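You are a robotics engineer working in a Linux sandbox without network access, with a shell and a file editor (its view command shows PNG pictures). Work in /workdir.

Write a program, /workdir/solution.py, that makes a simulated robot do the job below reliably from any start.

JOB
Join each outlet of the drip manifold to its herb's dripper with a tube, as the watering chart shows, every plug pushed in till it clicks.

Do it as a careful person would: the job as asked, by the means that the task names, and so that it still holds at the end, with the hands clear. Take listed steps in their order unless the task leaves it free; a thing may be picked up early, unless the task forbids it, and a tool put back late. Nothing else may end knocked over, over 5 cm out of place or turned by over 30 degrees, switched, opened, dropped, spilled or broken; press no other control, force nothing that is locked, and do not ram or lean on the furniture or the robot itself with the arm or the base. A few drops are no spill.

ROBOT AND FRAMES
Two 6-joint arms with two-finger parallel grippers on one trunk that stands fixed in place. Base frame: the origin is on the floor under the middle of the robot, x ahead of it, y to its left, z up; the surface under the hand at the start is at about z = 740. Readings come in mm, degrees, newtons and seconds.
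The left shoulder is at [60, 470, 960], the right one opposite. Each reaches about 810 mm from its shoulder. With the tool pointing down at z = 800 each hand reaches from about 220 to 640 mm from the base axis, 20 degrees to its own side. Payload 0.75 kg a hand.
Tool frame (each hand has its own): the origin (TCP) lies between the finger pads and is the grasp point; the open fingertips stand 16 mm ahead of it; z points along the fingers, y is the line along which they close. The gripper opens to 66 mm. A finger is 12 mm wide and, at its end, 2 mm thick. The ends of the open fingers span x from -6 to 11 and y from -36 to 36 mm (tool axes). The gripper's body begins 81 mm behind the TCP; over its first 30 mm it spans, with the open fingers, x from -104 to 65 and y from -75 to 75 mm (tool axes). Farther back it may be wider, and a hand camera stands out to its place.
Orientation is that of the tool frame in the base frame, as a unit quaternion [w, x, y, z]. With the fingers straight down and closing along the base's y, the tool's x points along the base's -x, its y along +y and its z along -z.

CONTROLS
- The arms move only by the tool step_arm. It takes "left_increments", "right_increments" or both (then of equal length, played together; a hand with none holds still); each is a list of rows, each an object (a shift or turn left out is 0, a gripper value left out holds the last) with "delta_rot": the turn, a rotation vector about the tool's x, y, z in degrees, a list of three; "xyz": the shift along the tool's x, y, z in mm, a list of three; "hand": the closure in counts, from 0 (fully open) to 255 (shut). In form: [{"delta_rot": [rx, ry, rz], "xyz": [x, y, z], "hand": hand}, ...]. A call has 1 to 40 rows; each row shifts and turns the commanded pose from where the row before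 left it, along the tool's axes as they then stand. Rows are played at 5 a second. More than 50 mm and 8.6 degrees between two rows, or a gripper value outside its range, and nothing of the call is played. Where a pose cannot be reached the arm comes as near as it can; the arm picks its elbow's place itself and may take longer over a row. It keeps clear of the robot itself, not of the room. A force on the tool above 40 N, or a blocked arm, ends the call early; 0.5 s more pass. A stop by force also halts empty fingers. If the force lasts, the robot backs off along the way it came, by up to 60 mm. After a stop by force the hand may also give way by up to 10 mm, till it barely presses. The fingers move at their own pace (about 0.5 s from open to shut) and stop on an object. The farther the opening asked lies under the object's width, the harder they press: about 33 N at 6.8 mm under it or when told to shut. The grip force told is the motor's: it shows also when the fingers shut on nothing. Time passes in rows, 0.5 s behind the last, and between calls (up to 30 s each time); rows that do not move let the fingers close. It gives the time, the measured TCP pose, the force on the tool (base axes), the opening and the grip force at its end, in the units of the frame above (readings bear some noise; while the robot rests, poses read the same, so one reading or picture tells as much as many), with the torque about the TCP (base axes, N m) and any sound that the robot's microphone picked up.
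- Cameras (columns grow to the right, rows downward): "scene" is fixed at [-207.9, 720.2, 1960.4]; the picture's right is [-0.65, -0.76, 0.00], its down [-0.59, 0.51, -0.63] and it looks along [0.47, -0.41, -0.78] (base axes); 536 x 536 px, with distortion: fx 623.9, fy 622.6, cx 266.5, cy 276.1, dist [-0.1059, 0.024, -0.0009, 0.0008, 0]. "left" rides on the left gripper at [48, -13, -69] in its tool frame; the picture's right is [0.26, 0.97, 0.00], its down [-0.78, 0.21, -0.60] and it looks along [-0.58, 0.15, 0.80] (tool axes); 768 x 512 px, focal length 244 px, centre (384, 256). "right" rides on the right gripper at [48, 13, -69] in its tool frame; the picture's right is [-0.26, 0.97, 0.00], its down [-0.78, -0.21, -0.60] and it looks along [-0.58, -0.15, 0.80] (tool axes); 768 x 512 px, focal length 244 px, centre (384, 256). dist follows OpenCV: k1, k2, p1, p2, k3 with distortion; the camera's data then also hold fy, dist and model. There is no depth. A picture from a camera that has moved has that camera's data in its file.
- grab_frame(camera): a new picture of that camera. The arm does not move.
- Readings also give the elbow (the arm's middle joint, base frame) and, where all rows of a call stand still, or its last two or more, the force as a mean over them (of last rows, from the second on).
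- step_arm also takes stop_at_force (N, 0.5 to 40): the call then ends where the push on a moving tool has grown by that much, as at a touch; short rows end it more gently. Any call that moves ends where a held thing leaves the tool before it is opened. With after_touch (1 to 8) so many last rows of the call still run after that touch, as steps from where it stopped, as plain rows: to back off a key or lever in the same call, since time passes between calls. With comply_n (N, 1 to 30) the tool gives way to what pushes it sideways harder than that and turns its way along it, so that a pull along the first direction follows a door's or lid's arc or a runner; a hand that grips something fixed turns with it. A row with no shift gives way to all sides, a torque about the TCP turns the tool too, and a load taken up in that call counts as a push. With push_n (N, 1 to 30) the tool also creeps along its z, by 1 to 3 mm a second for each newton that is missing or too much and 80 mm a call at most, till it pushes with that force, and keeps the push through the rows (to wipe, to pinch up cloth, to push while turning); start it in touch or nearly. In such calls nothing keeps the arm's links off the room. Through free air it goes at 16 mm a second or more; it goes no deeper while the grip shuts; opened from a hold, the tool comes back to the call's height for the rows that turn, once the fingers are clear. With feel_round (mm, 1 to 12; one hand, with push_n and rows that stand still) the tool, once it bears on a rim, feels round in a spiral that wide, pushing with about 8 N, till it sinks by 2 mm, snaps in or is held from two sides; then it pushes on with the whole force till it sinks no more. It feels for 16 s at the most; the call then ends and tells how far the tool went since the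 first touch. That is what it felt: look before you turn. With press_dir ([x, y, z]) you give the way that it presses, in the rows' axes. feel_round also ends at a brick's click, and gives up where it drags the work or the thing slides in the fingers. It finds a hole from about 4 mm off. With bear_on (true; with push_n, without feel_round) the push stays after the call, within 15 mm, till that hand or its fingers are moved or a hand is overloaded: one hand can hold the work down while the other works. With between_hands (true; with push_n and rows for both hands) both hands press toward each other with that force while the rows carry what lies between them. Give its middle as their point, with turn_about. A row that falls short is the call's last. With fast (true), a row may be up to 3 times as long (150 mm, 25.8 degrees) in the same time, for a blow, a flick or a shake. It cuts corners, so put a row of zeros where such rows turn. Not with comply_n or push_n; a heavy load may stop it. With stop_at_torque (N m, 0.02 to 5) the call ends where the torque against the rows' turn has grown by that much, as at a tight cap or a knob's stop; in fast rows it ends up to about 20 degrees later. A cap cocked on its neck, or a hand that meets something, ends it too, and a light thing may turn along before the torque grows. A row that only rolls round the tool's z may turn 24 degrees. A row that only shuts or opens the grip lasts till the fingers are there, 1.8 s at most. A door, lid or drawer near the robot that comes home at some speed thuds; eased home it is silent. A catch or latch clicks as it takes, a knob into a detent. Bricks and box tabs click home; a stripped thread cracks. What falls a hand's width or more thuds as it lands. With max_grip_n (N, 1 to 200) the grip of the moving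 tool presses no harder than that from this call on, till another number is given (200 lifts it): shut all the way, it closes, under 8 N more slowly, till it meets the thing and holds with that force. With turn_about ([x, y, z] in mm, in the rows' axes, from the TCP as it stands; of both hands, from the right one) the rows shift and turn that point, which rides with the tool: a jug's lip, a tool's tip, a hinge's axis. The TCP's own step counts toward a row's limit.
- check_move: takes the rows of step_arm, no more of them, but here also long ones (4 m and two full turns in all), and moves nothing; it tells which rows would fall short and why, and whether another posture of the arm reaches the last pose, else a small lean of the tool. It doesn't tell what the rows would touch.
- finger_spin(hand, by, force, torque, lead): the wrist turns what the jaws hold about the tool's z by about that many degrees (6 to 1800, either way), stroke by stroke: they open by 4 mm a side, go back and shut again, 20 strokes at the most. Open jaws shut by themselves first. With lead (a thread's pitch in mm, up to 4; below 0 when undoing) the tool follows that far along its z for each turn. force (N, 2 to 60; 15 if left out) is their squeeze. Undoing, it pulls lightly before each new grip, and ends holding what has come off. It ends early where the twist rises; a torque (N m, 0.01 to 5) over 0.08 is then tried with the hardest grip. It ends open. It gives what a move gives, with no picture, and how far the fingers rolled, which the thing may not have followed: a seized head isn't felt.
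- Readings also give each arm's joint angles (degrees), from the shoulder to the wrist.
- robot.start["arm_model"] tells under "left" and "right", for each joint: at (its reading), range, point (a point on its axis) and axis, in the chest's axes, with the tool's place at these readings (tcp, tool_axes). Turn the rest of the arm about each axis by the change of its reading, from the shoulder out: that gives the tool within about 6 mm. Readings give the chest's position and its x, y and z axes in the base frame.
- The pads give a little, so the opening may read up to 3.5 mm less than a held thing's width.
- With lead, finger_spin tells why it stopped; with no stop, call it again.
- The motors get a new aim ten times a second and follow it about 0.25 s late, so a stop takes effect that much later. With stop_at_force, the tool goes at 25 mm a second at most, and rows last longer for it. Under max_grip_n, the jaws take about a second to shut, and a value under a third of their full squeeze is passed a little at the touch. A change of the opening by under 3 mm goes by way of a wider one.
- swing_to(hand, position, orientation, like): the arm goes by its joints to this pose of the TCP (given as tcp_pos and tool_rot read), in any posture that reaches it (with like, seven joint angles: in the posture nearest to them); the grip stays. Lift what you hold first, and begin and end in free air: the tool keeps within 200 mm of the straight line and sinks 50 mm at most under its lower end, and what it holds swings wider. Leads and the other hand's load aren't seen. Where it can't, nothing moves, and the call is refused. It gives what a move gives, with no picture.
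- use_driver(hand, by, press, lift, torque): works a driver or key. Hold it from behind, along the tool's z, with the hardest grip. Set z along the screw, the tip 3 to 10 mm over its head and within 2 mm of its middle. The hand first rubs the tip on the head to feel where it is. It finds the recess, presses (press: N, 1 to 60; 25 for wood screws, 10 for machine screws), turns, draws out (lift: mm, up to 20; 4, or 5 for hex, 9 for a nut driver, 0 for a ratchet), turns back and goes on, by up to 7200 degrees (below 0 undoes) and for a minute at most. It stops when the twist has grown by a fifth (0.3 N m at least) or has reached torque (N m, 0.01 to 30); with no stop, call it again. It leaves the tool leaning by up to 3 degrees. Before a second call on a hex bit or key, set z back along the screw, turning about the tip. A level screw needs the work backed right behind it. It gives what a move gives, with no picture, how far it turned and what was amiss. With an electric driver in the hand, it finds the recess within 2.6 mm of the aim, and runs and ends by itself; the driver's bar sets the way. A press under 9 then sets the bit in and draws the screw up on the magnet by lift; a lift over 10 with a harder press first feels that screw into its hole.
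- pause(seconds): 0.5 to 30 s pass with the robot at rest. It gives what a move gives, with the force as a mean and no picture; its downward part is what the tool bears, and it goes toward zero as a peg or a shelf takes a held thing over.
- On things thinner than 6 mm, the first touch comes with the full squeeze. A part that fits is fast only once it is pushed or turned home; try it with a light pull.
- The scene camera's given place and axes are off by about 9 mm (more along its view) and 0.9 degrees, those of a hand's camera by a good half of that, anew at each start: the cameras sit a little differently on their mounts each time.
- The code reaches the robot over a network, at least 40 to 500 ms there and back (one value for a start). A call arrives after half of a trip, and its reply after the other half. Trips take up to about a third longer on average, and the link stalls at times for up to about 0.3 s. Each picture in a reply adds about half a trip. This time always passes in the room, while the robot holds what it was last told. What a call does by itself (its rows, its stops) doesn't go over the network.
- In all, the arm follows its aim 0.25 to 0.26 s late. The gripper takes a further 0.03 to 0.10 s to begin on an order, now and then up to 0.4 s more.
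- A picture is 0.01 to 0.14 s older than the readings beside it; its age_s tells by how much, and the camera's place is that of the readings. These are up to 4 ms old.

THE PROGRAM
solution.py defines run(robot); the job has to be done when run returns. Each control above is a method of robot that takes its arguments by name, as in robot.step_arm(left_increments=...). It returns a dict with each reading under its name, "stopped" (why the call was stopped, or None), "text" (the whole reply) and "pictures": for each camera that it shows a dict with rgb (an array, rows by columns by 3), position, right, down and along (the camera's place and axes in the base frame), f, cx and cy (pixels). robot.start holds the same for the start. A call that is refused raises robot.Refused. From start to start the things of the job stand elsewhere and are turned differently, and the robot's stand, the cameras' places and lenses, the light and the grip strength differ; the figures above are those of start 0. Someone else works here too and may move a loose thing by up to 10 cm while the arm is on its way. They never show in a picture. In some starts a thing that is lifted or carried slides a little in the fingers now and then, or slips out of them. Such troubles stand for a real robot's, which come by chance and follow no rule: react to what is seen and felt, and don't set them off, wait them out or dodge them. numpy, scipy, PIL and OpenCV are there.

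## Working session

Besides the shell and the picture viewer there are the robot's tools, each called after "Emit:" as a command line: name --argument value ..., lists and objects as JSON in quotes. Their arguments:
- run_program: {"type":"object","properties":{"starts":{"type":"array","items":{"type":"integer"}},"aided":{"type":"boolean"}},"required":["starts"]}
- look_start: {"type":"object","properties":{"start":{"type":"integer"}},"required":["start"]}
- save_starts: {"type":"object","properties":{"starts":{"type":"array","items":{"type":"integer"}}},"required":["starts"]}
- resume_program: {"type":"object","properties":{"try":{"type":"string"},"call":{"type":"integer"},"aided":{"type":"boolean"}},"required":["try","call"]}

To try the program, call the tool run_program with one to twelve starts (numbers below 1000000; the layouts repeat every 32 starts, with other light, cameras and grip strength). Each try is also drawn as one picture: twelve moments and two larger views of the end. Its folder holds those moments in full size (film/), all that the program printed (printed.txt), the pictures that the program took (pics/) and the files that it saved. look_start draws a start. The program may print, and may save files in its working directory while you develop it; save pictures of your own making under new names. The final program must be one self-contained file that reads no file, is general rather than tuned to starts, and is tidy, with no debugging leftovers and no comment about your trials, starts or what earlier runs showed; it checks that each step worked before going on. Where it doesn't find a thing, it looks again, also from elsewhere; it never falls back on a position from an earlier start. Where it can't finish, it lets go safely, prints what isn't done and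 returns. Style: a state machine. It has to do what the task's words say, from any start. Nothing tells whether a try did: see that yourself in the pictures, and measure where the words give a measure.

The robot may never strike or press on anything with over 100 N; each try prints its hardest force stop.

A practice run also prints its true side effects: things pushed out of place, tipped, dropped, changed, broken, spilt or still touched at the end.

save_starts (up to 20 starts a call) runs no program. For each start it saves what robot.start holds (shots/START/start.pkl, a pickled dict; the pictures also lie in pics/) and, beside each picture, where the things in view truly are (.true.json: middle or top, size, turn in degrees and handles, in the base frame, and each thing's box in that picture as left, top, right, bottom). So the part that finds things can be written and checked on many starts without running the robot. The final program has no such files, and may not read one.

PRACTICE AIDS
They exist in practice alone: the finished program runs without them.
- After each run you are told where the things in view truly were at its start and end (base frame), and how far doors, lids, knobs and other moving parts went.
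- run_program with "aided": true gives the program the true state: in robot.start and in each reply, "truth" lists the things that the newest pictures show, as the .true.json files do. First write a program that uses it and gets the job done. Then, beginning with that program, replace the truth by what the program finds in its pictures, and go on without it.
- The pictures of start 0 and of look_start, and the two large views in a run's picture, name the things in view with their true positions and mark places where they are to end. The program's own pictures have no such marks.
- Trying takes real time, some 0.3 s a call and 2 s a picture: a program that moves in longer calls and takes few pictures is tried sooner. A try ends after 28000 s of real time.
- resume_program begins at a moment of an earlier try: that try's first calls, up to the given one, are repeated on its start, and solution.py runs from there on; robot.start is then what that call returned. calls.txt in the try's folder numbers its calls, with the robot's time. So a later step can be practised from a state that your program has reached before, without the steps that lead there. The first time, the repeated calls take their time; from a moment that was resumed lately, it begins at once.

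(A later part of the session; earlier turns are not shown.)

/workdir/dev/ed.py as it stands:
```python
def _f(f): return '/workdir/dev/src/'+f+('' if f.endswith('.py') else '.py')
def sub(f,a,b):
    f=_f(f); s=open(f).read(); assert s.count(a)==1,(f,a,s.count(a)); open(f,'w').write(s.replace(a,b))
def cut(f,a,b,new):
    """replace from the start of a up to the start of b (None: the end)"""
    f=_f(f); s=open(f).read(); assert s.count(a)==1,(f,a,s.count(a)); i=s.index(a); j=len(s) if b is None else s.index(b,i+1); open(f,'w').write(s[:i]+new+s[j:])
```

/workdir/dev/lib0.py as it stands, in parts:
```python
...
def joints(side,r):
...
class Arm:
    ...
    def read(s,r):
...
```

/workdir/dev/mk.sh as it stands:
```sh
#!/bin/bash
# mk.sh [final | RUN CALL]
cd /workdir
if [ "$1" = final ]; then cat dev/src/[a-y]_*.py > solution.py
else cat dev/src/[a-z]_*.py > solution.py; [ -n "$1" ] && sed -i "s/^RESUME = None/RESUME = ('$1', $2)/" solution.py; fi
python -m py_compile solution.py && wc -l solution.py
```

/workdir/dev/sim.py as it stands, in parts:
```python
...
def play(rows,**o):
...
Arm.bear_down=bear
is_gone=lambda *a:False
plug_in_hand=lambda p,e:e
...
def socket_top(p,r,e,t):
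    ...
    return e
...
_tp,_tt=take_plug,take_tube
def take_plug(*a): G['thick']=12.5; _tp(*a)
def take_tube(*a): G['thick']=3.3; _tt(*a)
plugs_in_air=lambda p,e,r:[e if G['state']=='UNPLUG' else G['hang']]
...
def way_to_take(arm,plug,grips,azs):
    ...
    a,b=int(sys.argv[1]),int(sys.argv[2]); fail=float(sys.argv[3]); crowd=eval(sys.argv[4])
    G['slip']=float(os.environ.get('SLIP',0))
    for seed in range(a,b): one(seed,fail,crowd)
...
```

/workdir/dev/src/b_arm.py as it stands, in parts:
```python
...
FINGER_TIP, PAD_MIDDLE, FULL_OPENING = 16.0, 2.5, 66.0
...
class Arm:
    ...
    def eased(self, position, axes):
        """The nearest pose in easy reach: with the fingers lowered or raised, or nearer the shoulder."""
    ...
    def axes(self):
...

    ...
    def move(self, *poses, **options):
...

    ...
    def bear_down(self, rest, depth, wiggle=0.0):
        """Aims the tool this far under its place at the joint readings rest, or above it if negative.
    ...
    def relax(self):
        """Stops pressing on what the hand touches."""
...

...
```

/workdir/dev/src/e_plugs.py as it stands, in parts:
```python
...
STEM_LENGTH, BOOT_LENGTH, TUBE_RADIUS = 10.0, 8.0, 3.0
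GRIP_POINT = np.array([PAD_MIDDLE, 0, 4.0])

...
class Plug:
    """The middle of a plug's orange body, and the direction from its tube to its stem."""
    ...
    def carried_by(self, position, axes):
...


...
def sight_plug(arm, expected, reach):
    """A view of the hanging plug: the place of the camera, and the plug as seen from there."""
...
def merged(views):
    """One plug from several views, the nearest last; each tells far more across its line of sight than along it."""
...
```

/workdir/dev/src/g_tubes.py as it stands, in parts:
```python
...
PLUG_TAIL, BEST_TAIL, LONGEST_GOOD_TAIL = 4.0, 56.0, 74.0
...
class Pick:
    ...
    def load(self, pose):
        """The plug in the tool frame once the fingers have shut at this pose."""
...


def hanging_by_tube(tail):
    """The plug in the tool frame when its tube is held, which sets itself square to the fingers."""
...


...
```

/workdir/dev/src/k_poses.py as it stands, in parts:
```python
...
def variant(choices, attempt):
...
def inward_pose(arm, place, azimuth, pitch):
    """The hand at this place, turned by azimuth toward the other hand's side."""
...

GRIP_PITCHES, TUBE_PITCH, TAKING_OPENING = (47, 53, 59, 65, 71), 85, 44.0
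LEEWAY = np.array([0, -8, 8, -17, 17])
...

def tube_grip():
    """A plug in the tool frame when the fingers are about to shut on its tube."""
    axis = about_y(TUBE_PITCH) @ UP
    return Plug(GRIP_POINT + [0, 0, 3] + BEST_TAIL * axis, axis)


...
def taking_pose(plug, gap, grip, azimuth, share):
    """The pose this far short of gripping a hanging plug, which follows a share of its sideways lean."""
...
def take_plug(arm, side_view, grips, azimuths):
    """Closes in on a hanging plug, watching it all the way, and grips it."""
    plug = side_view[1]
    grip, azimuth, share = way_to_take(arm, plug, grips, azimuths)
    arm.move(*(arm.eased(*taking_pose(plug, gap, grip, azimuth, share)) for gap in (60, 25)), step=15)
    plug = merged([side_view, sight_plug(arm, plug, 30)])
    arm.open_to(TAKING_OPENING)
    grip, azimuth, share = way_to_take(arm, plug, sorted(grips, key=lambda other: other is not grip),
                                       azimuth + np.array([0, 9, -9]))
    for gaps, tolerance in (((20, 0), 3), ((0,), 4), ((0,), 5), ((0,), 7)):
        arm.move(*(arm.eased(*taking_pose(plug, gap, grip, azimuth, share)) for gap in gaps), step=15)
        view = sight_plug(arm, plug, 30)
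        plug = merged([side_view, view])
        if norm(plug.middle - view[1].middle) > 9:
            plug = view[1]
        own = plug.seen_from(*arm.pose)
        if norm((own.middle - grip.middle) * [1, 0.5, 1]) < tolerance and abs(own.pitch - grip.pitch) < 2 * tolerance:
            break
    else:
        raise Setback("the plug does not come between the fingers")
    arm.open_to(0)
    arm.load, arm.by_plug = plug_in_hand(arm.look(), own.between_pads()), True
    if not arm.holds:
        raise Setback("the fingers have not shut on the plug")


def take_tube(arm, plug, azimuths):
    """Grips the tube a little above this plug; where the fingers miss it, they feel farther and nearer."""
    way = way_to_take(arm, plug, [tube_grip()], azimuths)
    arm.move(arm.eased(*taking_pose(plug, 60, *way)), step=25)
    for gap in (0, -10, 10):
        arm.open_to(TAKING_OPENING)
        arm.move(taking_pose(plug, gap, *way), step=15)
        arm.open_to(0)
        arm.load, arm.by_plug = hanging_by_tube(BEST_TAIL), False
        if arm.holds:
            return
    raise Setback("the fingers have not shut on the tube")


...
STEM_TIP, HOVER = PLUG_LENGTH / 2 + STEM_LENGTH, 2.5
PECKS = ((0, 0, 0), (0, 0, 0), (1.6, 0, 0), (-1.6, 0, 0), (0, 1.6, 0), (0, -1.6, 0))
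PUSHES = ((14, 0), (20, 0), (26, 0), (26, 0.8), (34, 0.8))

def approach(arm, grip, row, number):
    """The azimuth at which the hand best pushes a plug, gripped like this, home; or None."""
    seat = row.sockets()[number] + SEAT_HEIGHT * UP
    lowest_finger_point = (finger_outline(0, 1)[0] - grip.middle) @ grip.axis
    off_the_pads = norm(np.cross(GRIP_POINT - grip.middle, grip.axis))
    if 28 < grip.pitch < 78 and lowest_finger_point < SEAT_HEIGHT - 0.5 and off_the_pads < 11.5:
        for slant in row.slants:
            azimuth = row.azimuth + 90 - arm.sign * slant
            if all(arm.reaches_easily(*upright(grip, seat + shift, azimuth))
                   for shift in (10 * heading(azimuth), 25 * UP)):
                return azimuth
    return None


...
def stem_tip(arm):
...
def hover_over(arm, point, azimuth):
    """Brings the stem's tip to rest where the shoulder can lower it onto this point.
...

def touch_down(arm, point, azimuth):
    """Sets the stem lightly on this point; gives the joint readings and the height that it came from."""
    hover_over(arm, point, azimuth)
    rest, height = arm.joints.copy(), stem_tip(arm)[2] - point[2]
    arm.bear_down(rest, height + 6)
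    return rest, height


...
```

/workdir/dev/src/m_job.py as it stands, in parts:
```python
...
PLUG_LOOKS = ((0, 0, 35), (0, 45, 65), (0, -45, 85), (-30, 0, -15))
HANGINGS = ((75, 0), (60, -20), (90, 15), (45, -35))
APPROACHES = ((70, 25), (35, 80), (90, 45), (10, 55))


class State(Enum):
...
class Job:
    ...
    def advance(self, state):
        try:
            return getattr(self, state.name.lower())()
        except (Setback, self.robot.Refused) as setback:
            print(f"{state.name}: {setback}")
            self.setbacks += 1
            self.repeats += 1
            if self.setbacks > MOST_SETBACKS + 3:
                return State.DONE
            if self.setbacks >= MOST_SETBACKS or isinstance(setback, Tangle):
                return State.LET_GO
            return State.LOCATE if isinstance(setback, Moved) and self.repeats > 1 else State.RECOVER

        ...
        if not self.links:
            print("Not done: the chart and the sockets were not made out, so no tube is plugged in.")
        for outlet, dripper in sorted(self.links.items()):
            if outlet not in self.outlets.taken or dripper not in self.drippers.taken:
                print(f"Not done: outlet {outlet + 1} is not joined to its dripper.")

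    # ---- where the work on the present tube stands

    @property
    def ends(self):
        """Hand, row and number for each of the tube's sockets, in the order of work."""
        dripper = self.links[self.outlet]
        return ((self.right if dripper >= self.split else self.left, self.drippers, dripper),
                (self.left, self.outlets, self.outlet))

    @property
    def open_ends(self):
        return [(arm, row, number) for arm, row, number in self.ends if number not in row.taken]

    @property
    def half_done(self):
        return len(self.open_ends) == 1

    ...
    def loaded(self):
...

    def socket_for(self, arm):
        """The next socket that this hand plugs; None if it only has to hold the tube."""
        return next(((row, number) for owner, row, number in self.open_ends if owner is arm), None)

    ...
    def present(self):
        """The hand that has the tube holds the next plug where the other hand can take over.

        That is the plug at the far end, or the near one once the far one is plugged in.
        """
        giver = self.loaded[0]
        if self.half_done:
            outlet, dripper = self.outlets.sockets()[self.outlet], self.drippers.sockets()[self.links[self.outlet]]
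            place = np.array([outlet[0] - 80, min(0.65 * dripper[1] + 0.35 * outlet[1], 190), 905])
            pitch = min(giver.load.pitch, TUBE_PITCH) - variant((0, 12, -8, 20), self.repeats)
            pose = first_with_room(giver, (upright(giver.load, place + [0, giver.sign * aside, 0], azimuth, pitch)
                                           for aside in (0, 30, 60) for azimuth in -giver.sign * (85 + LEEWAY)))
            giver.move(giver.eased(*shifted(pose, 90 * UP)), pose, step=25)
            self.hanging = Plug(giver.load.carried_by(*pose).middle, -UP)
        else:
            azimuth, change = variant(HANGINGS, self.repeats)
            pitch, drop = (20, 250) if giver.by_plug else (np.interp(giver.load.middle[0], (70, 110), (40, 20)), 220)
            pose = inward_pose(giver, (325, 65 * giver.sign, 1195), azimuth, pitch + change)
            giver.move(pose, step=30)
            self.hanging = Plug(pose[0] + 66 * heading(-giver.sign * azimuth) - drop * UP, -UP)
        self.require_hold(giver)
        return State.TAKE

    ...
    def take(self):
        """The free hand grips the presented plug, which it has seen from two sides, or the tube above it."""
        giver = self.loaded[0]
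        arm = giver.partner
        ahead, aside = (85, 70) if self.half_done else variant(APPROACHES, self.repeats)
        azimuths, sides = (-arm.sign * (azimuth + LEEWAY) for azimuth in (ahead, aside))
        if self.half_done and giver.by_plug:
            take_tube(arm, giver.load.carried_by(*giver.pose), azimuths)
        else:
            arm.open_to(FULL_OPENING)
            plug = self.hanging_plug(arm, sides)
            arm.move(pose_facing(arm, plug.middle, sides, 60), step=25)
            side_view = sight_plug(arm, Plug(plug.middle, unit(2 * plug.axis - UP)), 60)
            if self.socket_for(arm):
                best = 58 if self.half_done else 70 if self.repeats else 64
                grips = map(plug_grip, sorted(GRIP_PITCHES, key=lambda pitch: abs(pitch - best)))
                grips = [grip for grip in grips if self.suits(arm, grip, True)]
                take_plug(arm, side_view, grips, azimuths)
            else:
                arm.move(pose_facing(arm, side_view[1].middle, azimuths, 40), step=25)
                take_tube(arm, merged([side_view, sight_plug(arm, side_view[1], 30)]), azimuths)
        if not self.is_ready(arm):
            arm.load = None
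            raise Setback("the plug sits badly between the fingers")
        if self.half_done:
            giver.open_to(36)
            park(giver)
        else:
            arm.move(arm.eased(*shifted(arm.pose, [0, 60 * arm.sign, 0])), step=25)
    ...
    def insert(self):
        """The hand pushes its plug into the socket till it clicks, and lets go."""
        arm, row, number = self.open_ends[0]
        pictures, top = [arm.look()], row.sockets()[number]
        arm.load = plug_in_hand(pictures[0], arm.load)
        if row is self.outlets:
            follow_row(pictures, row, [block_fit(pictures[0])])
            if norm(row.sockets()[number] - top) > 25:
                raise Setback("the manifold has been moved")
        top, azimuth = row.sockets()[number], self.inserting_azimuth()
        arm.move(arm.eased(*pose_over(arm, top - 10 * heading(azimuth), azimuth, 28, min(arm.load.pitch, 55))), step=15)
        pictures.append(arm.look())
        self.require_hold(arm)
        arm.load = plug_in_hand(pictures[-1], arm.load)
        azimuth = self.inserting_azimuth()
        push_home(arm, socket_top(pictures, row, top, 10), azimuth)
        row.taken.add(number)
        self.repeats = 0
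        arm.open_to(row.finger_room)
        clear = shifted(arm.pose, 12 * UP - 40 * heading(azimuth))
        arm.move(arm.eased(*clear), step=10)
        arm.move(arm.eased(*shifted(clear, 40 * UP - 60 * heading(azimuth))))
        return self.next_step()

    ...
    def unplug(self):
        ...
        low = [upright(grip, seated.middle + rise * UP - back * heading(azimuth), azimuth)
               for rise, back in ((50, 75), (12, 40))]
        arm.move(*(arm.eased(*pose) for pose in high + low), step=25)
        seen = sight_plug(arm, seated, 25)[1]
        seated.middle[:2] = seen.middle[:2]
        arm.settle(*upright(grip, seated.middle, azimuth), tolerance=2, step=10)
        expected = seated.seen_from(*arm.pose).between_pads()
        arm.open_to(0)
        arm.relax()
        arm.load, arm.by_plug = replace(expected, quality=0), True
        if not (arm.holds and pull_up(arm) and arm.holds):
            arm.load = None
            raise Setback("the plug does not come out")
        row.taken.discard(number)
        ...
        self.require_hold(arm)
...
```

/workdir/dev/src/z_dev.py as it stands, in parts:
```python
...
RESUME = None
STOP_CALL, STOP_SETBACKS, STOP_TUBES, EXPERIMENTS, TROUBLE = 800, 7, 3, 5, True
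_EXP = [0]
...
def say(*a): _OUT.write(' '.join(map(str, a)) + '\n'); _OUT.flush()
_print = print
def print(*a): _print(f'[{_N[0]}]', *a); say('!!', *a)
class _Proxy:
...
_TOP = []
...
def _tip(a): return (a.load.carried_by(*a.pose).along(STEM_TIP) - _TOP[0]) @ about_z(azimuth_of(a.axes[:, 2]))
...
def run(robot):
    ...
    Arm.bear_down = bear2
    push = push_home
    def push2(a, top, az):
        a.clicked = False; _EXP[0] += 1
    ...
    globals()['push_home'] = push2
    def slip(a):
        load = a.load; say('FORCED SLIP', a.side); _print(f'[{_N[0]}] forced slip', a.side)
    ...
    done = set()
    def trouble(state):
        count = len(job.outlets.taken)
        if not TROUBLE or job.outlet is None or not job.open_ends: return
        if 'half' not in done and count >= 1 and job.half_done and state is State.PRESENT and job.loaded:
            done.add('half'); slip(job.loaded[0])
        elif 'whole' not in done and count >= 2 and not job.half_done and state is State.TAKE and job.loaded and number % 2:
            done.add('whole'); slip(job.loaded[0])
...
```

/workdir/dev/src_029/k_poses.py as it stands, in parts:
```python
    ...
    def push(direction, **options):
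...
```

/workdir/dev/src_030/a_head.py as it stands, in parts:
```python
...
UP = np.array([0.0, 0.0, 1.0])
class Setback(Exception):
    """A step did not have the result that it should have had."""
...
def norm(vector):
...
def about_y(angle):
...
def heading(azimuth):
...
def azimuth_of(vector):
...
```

View /workdir/runs/035_start23/film/09_321s.png

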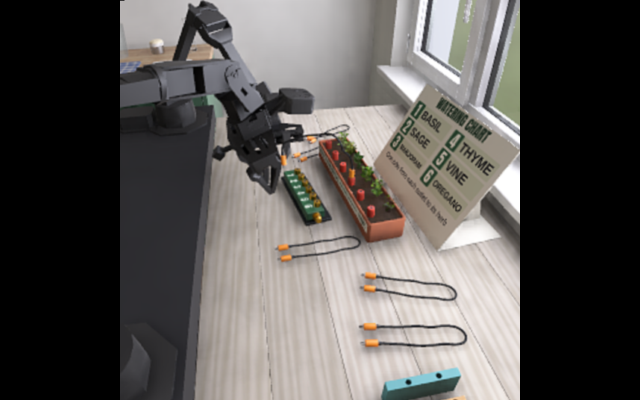

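```bash
cd /workdir/dev; cp -r src src_035; cat > e12.py <<'E'
exec(open('ed.py').read())
sub('e_plugs','GRIP_POINT = np.array([PAD_MIDDLE, 0, 4.0])','GRIP_POINT = np.array([PAD_MIDDLE, 0, 5.5])')
sub('k_poses','(47, 53, 59, 65, 71), 85','(50, 56, 62, 68), 85')
sub('k_poses','off_the_pads < 11.5','off_the_pads < 10.2')
sub('k_poses','''def tube_grip():
    """A plug in the tool frame when the fingers are about to shut on its tube."""
    axis = about_y(TUBE_PITCH) @ UP
    return Plug(GRIP_POINT + [0, 0, 3] + BEST_TAIL * axis, axis)''','''def tube_grip(tail):
    """A plug in the tool frame when the fingers are about to shut on its tube, this far behind it."""
    axis = about_y(TUBE_PITCH) @ UP
    return Plug(GRIP_POINT + [0, 0, 1.5] + tail * axis, axis)''')
sub('k_poses','for gap in (60, 25)), step=15)','for gap in (80, 25)), step=15)')
sub('k_poses','''        plug = merged([side_view, view])
        if norm(plug.middle - view[1].middle) > 9:
            plug = view[1]
''','''        plug, both = view[1], merged([side_view, view])
        if norm(both.middle - plug.middle) < 9:
            plug = Plug((both.middle + plug.middle) / 2, both.axis)
''')
cut('k_poses','def take_tube(','''    for gap in (0, -10, 10):''','''def take_tube(arm, plug, tails, azimuths):
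    """Grips the tube a little above this plug; where the fingers miss it, they feel farther and nearer."""
    way = way_to_take(arm, plug, [tube_grip(tail) for tail in tails], azimuths)
    arm.move(arm.eased(*taking_pose(plug, 60, *way)), step=25)
''')
sub('k_poses','hanging_by_tube(BEST_TAIL), False','hanging_by_tube(way[0].middle[0] - PAD_MIDDLE), False')
sub('k_poses','''PECKS = ((0, 0, 0), (0, 0, 0), (1.6, 0, 0), (-1.6, 0, 0), (0, 1.6, 0), (0, -1.6, 0))
PUSHES = ((14, 0), (20, 0), (26, 0), (26, 0.8), (34, 0.8))''','''PUSHES = ((14, 0), (21, 0), (22, 0.8), (30, 0.8))''')
cut('k_poses','def touch_down(','''    arm.relax()
    if not arm.clicked:''','''def feel_into_hole(arm):
    """Feels round on the socket till the stem sinks, and pushes it on.

    If the search runs out of time, a stop at the next touch ends its push.
    """
    down = arm.axes.T @ -UP
    if not play({arm: [{}] * 8}, press_dir=down.tolist(), push_n=15, feel_round=4.5)["stopped"]:
        play({arm: [{"xyz": (2 * down).tolist()}] * 10}, stop_at_force=1)


def push_home(arm, top, azimuth):
    """Sets the stem on the socket and pushes till the plug clicks; one that sticks gets harder pushes."""
    arm.clicked = False
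    hover_over(arm, top, azimuth)
    arm.bear_down(arm.joints.copy(), stem_tip(arm)[2] - top[2] + 5)
    feel_into_hole(arm)
    rest = arm.joints.copy()
    for depth, wiggle in PUSHES:
        tip = stem_tip(arm) - top
        if not arm.clicked and norm(tip[:2]) < 6.5 and -14 < tip[2] < -3:
            arm.bear_down(rest, depth, wiggle)
''')
sub('m_job','''HANGINGS = ((75, 0), (60, -20), (90, 15), (45, -35))
APPROACHES = ((70, 25), (35, 80), (90, 45), (10, 55))
''','''STEM_SHIFTS = (0, 0, 2.5, -2)

# How the hands meet: the azimuth and change of pitch of the one that lets the plug hang,
# then the azimuths from which the other one first looks at that plug and then grips it.
MEETINGS = ((60, -20, 80, 35), (75, 0, 118, 85), (60, -20, 118, 85), (90, 15, 80, 40))
''')
sub('m_job','except (Setback, self.robot.Refused) as setback:','except (Setback, ValueError, self.robot.Refused) as setback:')
sub('m_job','''    def socket_for(self, arm):''','''    @property
    def giver(self):
        if not self.loaded:
            raise Setback("the tube has slipped from the hand")
        return self.loaded[0]

    def socket_for(self, arm):''')
sub('m_job','''        giver = self.loaded[0]
        if self.half_done:''','''        giver = self.giver
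        if self.half_done:''')
sub('m_job','''        giver = self.loaded[0]
        arm = giver.partner
        ahead, aside = (85, 70) if self.half_done else variant(APPROACHES, self.repeats)
''','''        giver, arm = self.giver, self.giver.partner
        aside, ahead = (70, 85) if self.half_done else variant(MEETINGS, self.repeats)[2:]
''')
sub('m_job','azimuth, change = variant(HANGINGS, self.repeats)','azimuth, change = variant(MEETINGS, self.repeats)[:2]')
sub('m_job','''            pose = inward_pose(giver, (325, 65 * giver.sign, 1195), azimuth, pitch + change)
''','''            pose = inward_pose(giver, (310, 65 * giver.sign, 1195), azimuth, pitch + change)
            if self.repeats:
                giver.move(inward_pose(giver, (330, 220 * giver.sign, 1195), 50, pitch), step=30)
''')
sub('m_job','take_tube(arm, giver.load.carried_by(*giver.pose), azimuths)','take_tube(arm, giver.load.carried_by(*giver.pose), (44, 50, BEST_TAIL), azimuths)')
sub('m_job','''                take_tube(arm, merged([side_view, sight_plug(arm, side_view[1], 30)]), azimuths)''','''                plug = merged([side_view, sight_plug(arm, side_view[1], 30)])
                take_tube(arm, plug, [BEST_TAIL], azimuths)''')
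sub('m_job','best = 58 if self.half_done else 70 if self.repeats else 64','best = 60 if self.half_done else 68')
sub('m_job','''        push_home(arm, socket_top(pictures, row, top, 10), azimuth)''','''        top = socket_top(pictures, row, top, 10)
        push_home(arm, top + variant(STEM_SHIFTS, self.repeats) * heading(azimuth), azimuth)''')
# dev wrapper
sub('z_dev','800, 7, 3, 5, True','1000, 9, 6, 0, False')
cut('z_dev','    push = push_home\n','    def slip(a):','''    feel = feel_into_hole
    def feel2(a):
        t0, n0 = _tip(a), _N[0]; feel(a)
        say('    FEEL', a.side[0], 'd' if _TOP[0][2] > 805 else 'o', 'snap' if a.clicked else '----', 'calls', _N[0] - n0, 'before', t0, 'after', _tip(a), a.load.middle, round(a.load.pitch), 'az', round(azimuth_of(a.axes[:, 2])))
    globals()['feel_into_hole'] = feel2
    meetings = MEETINGS
''')
sub('z_dev','''        trouble(state)
''','''        trouble(state)
        if state in (State.FETCH, State.SWAP):
            swap = (len(job.outlets.taken) + number) % 2
            globals()['MEETINGS'] = (meetings[1], meetings[0], *meetings[2:]) if swap else meetings
        if state is State.TAKE and not job.half_done: say('MEET', variant(MEETINGS, job.repeats), job.repeats)
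''')
E
python e12.py && python - <<'E'
s=open('/workdir/dev/sim.py').read()
s=s.replace("is_gone=lambda","def feel_into_hole(a):\n    a.clicked=G['rng'].random()>G['fail']\nis_gone=lambda")
s=s.replace("def take_tube(*a): G['thick']=3.3; _tt(*a)","def take_tube(*a): G['thick']=3.3; _tt(*a)")
s=s.replace("    G['slip']=float(","    MEETINGS=MEETINGS[int(os.environ.get('M',0)):]+MEETINGS[:int(os.environ.get('M',0))]\n    G['slip']=float(")
open('/workdir/dev/sim.py','w').write(s)
E
nproc; (python sim.py 0 20 0 "(0.6,0.3,0.1)" > s0.txt 2>&1 & M=1 python sim.py 0 20 0 "(0.6,0.3,0.1)" > s1.txt 2>&1 & python sim.py 20 40 0.3 "(0.6,0.3,0.1)" > s2.txt 2>&1; wait); for i in 0 1 2; do echo == $i; grep -c OK s$i.txt; grep -v "OK$" s$i.txt | cut -c1-220; done
```

```text
2
== 0
20
('fing', 'FETCH') 7 seeds; worst 3 (19, ('right', array([461., -96., 787.])))
('obst', 'FETCH') 13 seeds; worst 4 (8, ('left', array([464., 306., 756.])))
('obst', 'INSERT') 20 seeds; worst 0 (0, ('right', array([543.,  27., 872.])))
2 TAKE: the left hand does not get at the hanging plug
== 1
20
('fing', 'FETCH') 7 seeds; worst 3 (19, ('right', array([461., -96., 787.])))
('obst', 'FETCH') 13 seeds; worst 4 (8, ('left', array([464., 306., 756.])))
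('obst', 'INSERT') 20 seeds; worst 0 (0, ('right', array([543.,  26., 874.])))
2 TAKE: the left hand does not get at the hanging plug
== 2
20
('fing', 'CARRY') 6 seeds; worst 3 (28, ('right', array([572.,   7., 879.])))
('fing', 'FETCH') 6 seeds; worst 4 (30, ('right', array([357., -88., 786.])))
('fing', 'PRESENT') 2 seeds; worst 7 (20, ('left', array([433., 105., 842.])))
('fing', 'SWAP') 1 seeds; worst 6 (28, ('right', array([567.,  12., 869.])))
('obst', 'CARRY') 13 seeds; worst 0 (28, ('right', array([572.,  13., 873.])))
('obst', 'FETCH') 12 seeds; worst 4 (23, ('right', array([ 583., -202.,  775.])))
('obst', 'INSERT') 20 seeds; worst 0 (20, ('right', array([543.,  26., 874.])))
('obst', 'SWAP') 1 seeds; worst 0 (28, ('right', array([567.,  12., 869.])))
135 INSERT: moved
80 INSERT: the plug has not clicked
2 TAKE: the left hand does not get at the hanging plug
```

```bash
cd /workdir/dev; sed -i 's/1000, 9, 6, 0, False/400, 5, 2, 0, False/' src/z_dev.py; ./mk.sh
```

```text
2209 solution.py
```

Emit:
run_program --starts '[0,17,23,28]' --aided true

```text
start 0: the program ran to its end; ended at 268 s after 170 calls; force stops 0; side effects: none; picture: runs/036_start0/film.png
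truly, at the start (base frame, mm): drip tube middle [558.0, 322.0, 743.0]; tube plug middle [476.0, 317.0, 747.0], turned -117.0 degrees; tube plug middle [459.0, 283.0, 747.0], turned -117.0 degrees; drip tube middle [441.0, 471.0, 743.0]; tube plug middle [332.0, 452.0, 747.0], turned -57.0 degrees; tube plug middle [352.0, 420.0, 747.0], turned -57.0 degrees; drip tube middle [617.0, 572.0, 743.0]; tube plug middle [512.0, 543.0, 747.0], turned -64.0 degrees; tube plug middle [528.0, 509.0, 747.0], turned -64.0 degrees; drip tube middle [470.0, -190.0, 743.0]; tube plug middle [391.0, -111.0, 747.0], turned -124.0 degrees; tube plug middle [362.0, -163.0, 747.0], turned -116.0 degrees; drip tube middle [465.0, -244.0, 745.0]; tube plug middle [357.0, -236.0, 747.0], turned -85.0 degrees; tube plug middle [359.0, -277.0, 747.0], turned -80.0 degrees; drip tube middle [426.0, -341.0, 743.0]
truly, at the end (base frame, mm): drip tube middle [558.0, 322.0, 743.0]; tube plug middle [476.0, 317.0, 747.0], turned -117.0 degrees; tube plug middle [459.0, 283.0, 747.0], turned -117.0 degrees; drip tube middle [520.0, -22.0, 836.0]; tube plug middle [545.0, 42.0, 830.0], turned -14.0 degrees; tube plug middle [438.0, -17.0, 800.0], turned -89.0 degrees; drip tube middle [506.0, 45.0, 911.0]; tube plug middle [438.0, 85.0, 800.0], turned -88.0 degrees; tube plug middle [543.0, -30.0, 830.0], turned -94.0 degrees; drip tube middle [470.0, -190.0, 743.0]; tube plug middle [391.0, -111.0, 747.0], turned -124.0 degrees; tube plug middle [362.0, -163.0, 747.0], turned -116.0 degrees; drip tube middle [465.0, -244.0, 745.0]; tube plug middle [357.0, -236.0, 747.0], turned -85.0 degrees; tube plug middle [359.0, -277.0, 747.0], turned -80.0 degrees; drip tube middle [426.0, -341.0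, 743.0]
[55] TAKE: the hanging plug is not seen
dev stop
[170] Not done: outlet 1 is not joined to its dripper.
[170] Not done: outlet 2 is not joined to its dripper.
[170] Not done: outlet 4 is not joined to its dripper.
[170] Not done: outlet 5 is not joined to its dripper.
taken [2, 5] [3, 4] calls 170 pics 51 t 268 real 373

start 17: the program ran to its end; ended at 261 s after 147 calls; force stops 0; side effects: none; picture: runs/036_start17/film.png
truly, at the start (base frame, mm): drip tube middle [466.0, 291.0, 743.0]; tube plug middle [359.0, 312.0, 747.0], turned -91.0 degrees; tube plug middle [359.0, 274.0, 747.0], turned -91.0 degrees; drip tube middle [497.0, 411.0, 743.0]; tube plug middle [410.0, 478.0, 747.0], turned -118.0 degrees; tube plug middle [392.0, 444.0, 747.0], turned -118.0 degrees; drip tube middle [483.0, 581.0, 743.0]; tube plug middle [382.0, 620.0, 747.0], turned -101.0 degrees; tube plug middle [374.0, 583.0, 747.0], turned -101.0 degrees; drip tube middle [551.0, -129.0, 743.0]; tube plug middle [444.0, -129.0, 747.0], turned -77.0 degrees; tube plug middle [447.0, -166.0, 747.0], turned -82.0 degrees; drip tube middle [452.0, -133.0, 745.0]; tube plug middle [346.0, -111.0, 747.0], turned -91.0 degrees; tube plug middle [344.0, -156.0, 747.0], turned -87.0 degrees; drip tube middle [450.0, -350.0, 743.0]
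truly, at the end (base frame, mm): drip tube middle [559.0, 110.0, 910.0]; tube plug middle [493.0, 160.0, 800.0], turned -90.0 degrees; tube plug middle [604.0, 30.0, 830.0], turned -92.0 degrees; drip tube middle [548.0, 22.0, 909.0]; tube plug middle [611.0, -42.0, 830.0], turned 133.0 degrees; tube plug middle [496.0, 93.0, 800.0], turned -92.0 degrees; drip tube middle [483.0, 581.0, 743.0]; tube plug middle [382.0, 620.0, 747.0], turned -101.0 degrees; tube plug middle [374.0, 583.0, 747.0], turned -101.0 degrees; drip tube middle [551.0, -129.0, 743.0]; tube plug middle [444.0, -129.0, 747.0], turned -77.0 degrees; tube plug middle [447.0, -166.0, 747.0], turned -82.0 degrees; drip tube middle [452.0, -133.0, 745.0]; tube plug middle [346.0, -111.0, 747.0], turned -91.0 degrees; tube plug middle [344.0, -156.0, 747.0], turned -87.0 degrees; drip tube middle [450.0, -350.0, 743.0]
dev stop
[147] Not done: outlet 1 is not joined to its dripper.
[147] Not done: outlet 2 is not joined to its dripper.
[147] Not done: outlet 4 is not joined to its dripper.
[147] Not done: outlet 6 is not joined to its dripper.
taken [2, 4] [4, 5] calls 147 pics 43 t 261 real 351

start 23: the program ran to its end; ended at 247 s after 171 calls; force stops 0; side effects: none; picture: runs/036_start23/film.png
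truly, at the start (base frame, mm): drip tube middle [558.0, 354.0, 743.0]; tube plug middle [456.0, 317.0, 747.0], turned -62.0 degrees; tube plug middle [473.0, 286.0, 747.0], turned -60.0 degrees; drip tube middle [613.0, 473.0, 745.0]; tube plug middle [519.0, 429.0, 749.0], turned 108.0 degrees; tube plug middle [527.0, 410.0, 747.0], turned 131.0 degrees; drip tube middle [508.0, 486.0, 743.0]; tube plug middle [414.0, 438.0, 747.0], turned -61.0 degrees; tube plug middle [432.0, 404.0, 747.0], turned -61.0 degrees; drip tube middle [472.0, -133.0, 743.0]; tube plug middle [363.0, -122.0, 747.0], turned -86.0 degrees; tube plug middle [366.0, -160.0, 747.0], turned -86.0 degrees; drip tube middle [643.0, -303.0, 743.0]; tube plug middle [548.0, -249.0, 747.0], turned -109.0 degrees; tube plug middle [535.0, -285.0, 747.0], turned -109.0 degrees; drip tube middle [611.0, -417.0, 743.0]
truly, at the end (base frame, mm): drip tube middle [527.0, 53.0, 909.0]; tube plug middle [451.0, 95.0, 800.0], turned -90.0 degrees; tube plug middle [583.0, -22.0, 830.0], turned -76.0 degrees; drip tube middle [613.0, 473.0, 745.0]; tube plug middle [519.0, 429.0, 749.0], turned 108.0 degrees; tube plug middle [527.0, 410.0, 747.0], turned 131.0 degrees; drip tube middle [524.0, 3.0, 912.0]; tube plug middle [576.0, 50.0, 830.0], turned 97.0 degrees; tube plug middle [469.0, -5.0, 800.0], turned -80.0 degrees; drip tube middle [472.0, -133.0, 743.0]; tube plug middle [363.0, -122.0, 747.0], turned -86.0 degrees; tube plug middle [366.0, -160.0, 747.0], turned -86.0 degrees; drip tube middle [643.0, -303.0, 743.0]; tube plug middle [548.0, -249.0, 747.0], turned -109.0 degrees; tube plug middle [535.0, -285.0, 747.0], turned -109.0 degrees; drip tube middle [611.0, -417.0, 743.0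]
[121] CARRY: the plug has slipped from the right hand
dev stop
[171] Not done: outlet 1 is not joined to its dripper.
[171] Not done: outlet 2 is not joined to its dripper.
[171] Not done: outlet 4 is not joined to its dripper.
[171] Not done: outlet 5 is not joined to its dripper.
taken [2, 5] [3, 4] calls 171 pics 51 t 247 real 352

start 28: the program ran to its end; ended at 252 s after 144 calls; force stops 0; side effects: none; picture: runs/036_start28/film.png
truly, at the start (base frame, mm): drip tube middle [565.0, 365.0, 743.0]; tube plug middle [458.0, 385.0, 747.0], turned -90.0 degrees; tube plug middle [457.0, 347.0, 747.0], turned -90.0 degrees; drip tube middle [476.0, 302.0, 743.0]; tube plug middle [387.0, 365.0, 747.0], turned -115.0 degrees; tube plug middle [371.0, 331.0, 747.0], turned -115.0 degrees; drip tube middle [530.0, 519.0, 743.0]; tube plug middle [425.0, 548.0, 747.0], turned -95.0 degrees; tube plug middle [421.0, 510.0, 747.0], turned -95.0 degrees; drip tube middle [557.0, -155.0, 743.0]; tube plug middle [448.0, -136.0, 747.0], turned -66.0 degrees; tube plug middle [463.0, -170.0, 747.0], turned -66.0 degrees; drip tube middle [489.0, -224.0, 743.0]; tube plug middle [388.0, -183.0, 747.0], turned -102.0 degrees; tube plug middle [380.0, -220.0, 747.0], turned -102.0 degrees; drip tube middle [450.0, -317.0, 743.0]
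truly, at the end (base frame, mm): drip tube middle [565.0, 365.0, 743.0]; tube plug middle [458.0, 385.0, 747.0], turned -90.0 degrees; tube plug middle [457.0, 347.0, 747.0], turned -90.0 degrees; drip tube middle [539.0, 3.0, 915.0]; tube plug middle [594.0, 43.0, 830.0], turned 111.0 degrees; tube plug middle [493.0, 13.0, 800.0], turned -101.0 degrees; drip tube middle [555.0, 56.0, 910.0]; tube plug middle [493.0, 115.0, 800.0], turned -93.0 degrees; tube plug middle [592.0, -29.0, 830.0], turned -92.0 degrees; drip tube middle [557.0, -155.0, 743.0]; tube plug middle [448.0, -136.0, 747.0], turned -66.0 degrees; tube plug middle [463.0, -170.0, 747.0], turned -66.0 degrees; drip tube middle [489.0, -224.0, 743.0]; tube plug middle [388.0, -183.0, 747.0], turned -102.0 degrees; tube plug middle [380.0, -220.0, 747.0], turned -102.0 degrees; drip tube middle [450.0, -317.0, 743.0]
dev stop
[144] Not done: outlet 1 is not joined to its dripper.
[144] Not done: outlet 2 is not joined to its dripper.
[144] Not done: outlet 4 is not joined to its dripper.
[144] Not done: outlet 5 is not joined to its dripper.
taken [2, 5] [3, 4] calls 144 pics 43 t 251 real 335
```

```bash
cd /workdir; grep -h "FEEL\|BEAR" runs/036_*/out.txt | cut -c1-150; grep -B22 "is not seen" runs/036_start0/out.txt | cut -c1-220; grep -B16 -A3 "has slipped" runs/036_start23/out.txt | cut -c1-220
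```

```text
    BEAR r d 8 0.0 ---- before [0.7 0.8 3.5] after [ 0.4  0.9 -0.1] F [-2.5, -3.1, 4.8] [7.7 0.  9.4] 68 az 57
    FEEL r d snap calls 1 before [ 0.4  0.9 -0.1] after [ 1.5 -1.  -9. ] [7.7 0.  9.4] 68 az 57
    BEAR l o 7 0.0 ---- before [-0.3 -0.1  2.4] after [-0.6  1.2 -1. ] F [-3.2, 4.3, 5.2] [ 8.   0.2 17.2] 60 az 0
    FEEL l o snap calls 1 before [-0.6  1.2 -1. ] after [  2.8  -0.4 -10.3] [ 8.   0.2 17.2] 60 az 0
    BEAR r d 8 0.0 ---- before [ 0.5 -0.8  3.2] after [-0.2 -0.9 -1.9] F [-3.6, -2.5, 5.1] [ 5.3 -0.   9.2] 68 az 56
    FEEL r d snap calls 1 before [-0.2 -0.9 -1.9] after [ 1.3 -0.9 -9.3] [ 5.3 -0.   9.2] 68 az 56
    BEAR l o 7 0.0 ---- before [ 0.2 -1.2  1.9] after [-0.1 -0.4 -1.3] F [-1.1, 1.7, 4.1] [ 7.7  0.2 17.6] 62 az 0
    FEEL l o snap calls 1 before [-0.1 -0.4 -1.3] after [  4.9  -0.2 -10.6] [ 7.7  0.2 17.6] 62 az 0
    BEAR r d 6 0.0 ---- before [ 0.7 -0.1  0.7] after [ 0.4 -0.1 -1.5] F [-0.2, -1.3, 3.7] [8.2 0.1 5.9] 63 az 60
    FEEL r d snap calls 1 before [ 0.4 -0.1 -1.5] after [ 0.7  1.2 -9.3] [8.2 0.1 5.9] 63 az 60
    BEAR l o 7 0.0 ---- before [ 0.3 -0.9  2.4] after [ 0.3  1.  -3.3] F [-0.5, 1.7, 4.9] [ 6.9  0.3 14.8] 70 az 3
    FEEL l o snap calls 1 before [ 0.3  1.  -3.3] after [  1.3   1.  -10.5] [ 6.9  0.3 14.8] 70 az 3
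    BEAR r d 6 0.0 ---- before [0.4 0.9 1.3] after [ 0.   1.  -1.5] F [-9.9, -6.4, 6.2] [ 3.4 -0.1 10.8] 62 az 65
    FEEL r d snap calls 1 before [ 0.   1.  -1.5] after [-0.7  1.2 -8.5] [ 3.4 -0.1 10.8] 62 az 65
    BEAR l o 7 0.0 ---- before [0.3 0.4 2.3] after [ 0.  -0.2 -1.2] F [-0.7, -1.1, 1.6] [ 6.   0.5 15.5] 62 az 3
    FEEL l o snap calls 1 before [ 0.  -0.2 -1.2] after [  3.5   0.9 -10.6] [ 6.   0.5 15.5] 62 az 2
    BEAR r d 7 0.0 ---- before [-0.  -0.   2.5] after [-0.2  0.3 -0.7] F [-1.6, -1.7, 3.0] [ 4.4 -0.5  8.4] 65 az 66
    FEEL r d snap calls 1 before [-0.2  0.3 -0.7] after [ 1.9  0.  -8.8] [ 4.4 -0.5  8.4] 65 az 66
    BEAR l o 6 0.0 ---- before [0.5 0.2 1. ] after [ 0.5  0.3 -1.7] F [-0.1, 1.7, 3.1] [ 7.8 -0.  14.5] 65 az 11
    FEEL l o snap calls 1 before [ 0.5  0.3 -1.7] after [ 1.2 -0.1 -9.8] [ 7.8 -0.  14.5] 65 az 11
    BEAR r d 6 0.0 ---- before [-0.2 -0.1  0.7] after [-0.3  0.  -1.1] F [-3.0, -2.0, 4.2] [ 4.3 -0.4  8. ] 66 az 66
    FEEL r d snap calls 1 before [-0.3  0.  -1.1] after [ 1.1  0.3 -8.6] [ 4.3 -0.4  8. ] 66 az 67
    BEAR l o 7 0.0 ---- before [ 0.6 -1.1  2.3] after [ 0.2  0.7 -1.4] F [-2.6, 2.4, 6.5] [ 7.7  0.3 13.6] 72 az 10
    FEEL l o snap calls 1 before [ 0.2  0.7 -1.4] after [  3.    0.6 -10.3] [ 7.7  0.3 13.6] 72 az 11
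    BEAR r d 6 0.0 ---- before [0.7 0.6 1.5] after [0.8 0.  0.3] F [-0.9, -0.9, 2.9] [ 8.4 -0.1  2.7] 64 az 58
    FEEL r d snap calls 1 before [0.8 0.  0.3] after [ 2.  -0.3 -9. ] [ 8.4 -0.1  2.7] 64 az 58
    BEAR l o 9 0.0 ---- before [ 0.  -1.6  3.8] after [-0.7 -1.2 -2.4] F [-3.3, 5.1, 4.7] [ 4.9  0.  14. ] 68 az -1
    FEEL l o snap calls 1 before [-0.7 -1.2 -2.4] after [  1.4   0.2 -10.2] [ 4.9  0.  14. ] 68 az -1
    BEAR r d 7 0.0 ---- before [0.8 0.7 2.2] after [ 0.7  0.1 -1.3] F [0.1, -0.9, 3.1] [ 5.3 -0.3  6. ] 62 az 58
    FEEL r d snap calls 1 before [ 0.7  0.1 -1.3] after [  1.    0.1 -10. ] [ 5.3 -0.3  6. ] 62 az 58
    BEAR l o 7 0.0 ---- before [ 0.8 -0.7  2.4] after [-0.   0.2 -2.3] F [-1.9, 0.7, 4.4] [ 8.6 -0.2 13.2] 73 az 0
    FEEL l o snap calls 1 before [-0.   0.2 -2.3] after [ -0.2  -0.4 -11. ] [ 8.6 -0.2 13.2] 73 az 0
42 t=64 l13 [ 313   72 1184] F=[-4  6 -6] w=12.6
MEET (60, -20, 80, 35) 0
== TAKE call 42 outlet 5 real 86
43 t=65 r1 [ 338 -255 1032] F=[1 0 0] w=65.9
44 t=69 r15 [323 -99 991] F=[1 0 2] w=65.9
45 PIC 17 right (369, -4, 925, 26) (306, 71, 1169, 47)
    plugs_in_air [379.    7.8 921.3] [  -6    6 -100] q=0.64; [385.9  24.4 913.6] [  -7    5 -100] q=0.64; [379.5  38.8 878.1] [ 29  82 -49] q=0.50 exp [343.    7.8 945. ] [   0    0 -100] q=1.00
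46 PIC 18 right (369, -4, 925, 26) (306, 70, 1170, 47)
    plugs_in_air [379.2   7.8 921.4] [  -6    6 -100] q=0.67; [380.5  10.7 920.1] [ -8   7 -99] q=0.61; [386.7  26.2 912.9] [  -5    4 -100] q=0.64 exp [379.    7.8 921.3] [  -6    6 -100] q=0.64
47 t=71
48 PIC 19 right (369, -4, 925, 26) (306, 70, 1170, 47)
    plugs_in_air [375.7  -0.1 923.7] [  9  43 -90] q=0.83; [379.    7.5 921.7] [  -7    7 -100] q=0.67; [377.4   3.7 923.4] [ -8   7 -99] q=0.61 exp [379.    7.8 921.3] [  -6    6 -100] q=0.64
49 t=73 r4 [367 -60 935] F=[-2 -3  1] w=65.9
50 PIC 20 right (369, -4, 925, 26) (306, 70, 1170, 47)
    plugs_in_air [371.9  -8.1 928.5] [  8  32 -94] q=0.78; [371.8  -8.6 928.6] [  8  32 -94] q=0.75; [371.7  -9.1 928.7] [  8  32 -94] q=0.69 exp [375.7  -0.1 923.7] [  6  29 -95] q=1.00
51 t=81 r33 [351 -28 928] F=[-2 -3  2] w=65.9
52 PIC 21 right (370, -24, 890, 27) (305, 69, 1170, 47)
    plugs_in_air  exp [371.9  -8.1 928.5] [  8  32 -94] q=0.78
53 t=83
54 PIC 22 right (362, -22, 888, 26) (305, 69, 1170, 47)
    plugs_in_air  exp [371.9  -8.1 928.5] [  8  32 -94] q=0.78
55 t=85
!! TAKE: the hanging plug is not seen
    plugs_in_air [320.  -40.  920.5] [-22   5 -97] q=0.97; [320.  -40.  920.5] [-22   5 -98] q=0.97; [320.  -40.1 920.5] [-22   5 -98] q=0.97 exp [320.1 -37.6 920.2] [-16  -3 -99] q=1.00
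113 t=160 r31 [298 -59 929] F=[-2 -3  0] w=65.6
114 PIC 37 right (306, 61, 1175, 57) (321, -42, 920, 13)
    plugs_in_air [326.4 -37.5 920.2] [-39  -2 -92] q=0.83; [327.5 -37.2 920.1] [-43  -4 -90] q=0.83; [327.7 -37.1 920.1] [-43  -3 -90] q=0.83 exp [320.  -40.  920.5] [-22   5 -97] q=0.97
    merged [321.  -39.7 920.6] [-28   2 -96] q=1.00
115 t=162 r1 [299 -59 929] F=[-1 -3  2] w=43.6
116 t=163 r4 [321 -44 927] F=[-3 -4  3] w=43.6
117 PIC 38 right (306, 61, 1175, 57) (321, -42, 920, 13)
    plugs_in_air [322.2 -39.8 920. ] [-23   8 -97] q=0.83; [322.  -39.9 920. ] [-25   8 -97] q=0.78; [322.  -39.9 920. ] [-24   8 -97] q=0.75 exp [321.  -39.7 920.6] [-28   2 -96] q=1.00
    merged [320.2 -40.5 920.4] [-21   8 -97] q=1.00
118 t=164 r1 [322 -43 927] F=[-2 -4  0] w=12.2
119 PIC 39 right (306, 61, 1175, 57) (322, -42, 920, 13)
    plug_in_hand [ 5.9 -0.4  6.5] pitch 61 q=0.75 exp [5.8 0.  6.5] pitch 63 q=1.00
120 t=166 r3 [ 323 -101  930] F=[ 2  4 -1] w=12.2
== CARRY call 120 outlet 2 real 232
121 t=173 l34 [ 482   24 1072] F=[ 6 -6  2] w=12.6 r34 [565 -68 895] F=[ 1 -1  1] w=10.0
!! CARRY: the plug has slipped from the right hand
== RECOVER call 121 outlet 2 real 243
122 t=175
123 t=176 r1 [563 -67 894] F=[-1  0  1] w=26.8
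```

```bash
cd /workdir/dev; sed -i 's/400, 5, 2, 0, False/900, 12, 6, 0, False/' src/z_dev.py; python - <<'E'
s=open('/workdir/dev/src/z_dev.py').read()
s=s.replace("def print(*a): _print(f'[{_N[0]}]', *a); say('!!', *a)","def print(*a): _print(f'[{_N[0]}]', *(str(x)[:70] for x in a)); say('!!', *a)")
open('/workdir/dev/src/z_dev.py','w').write(s)
E
./mk.sh
```

```text
2209 solution.py
```

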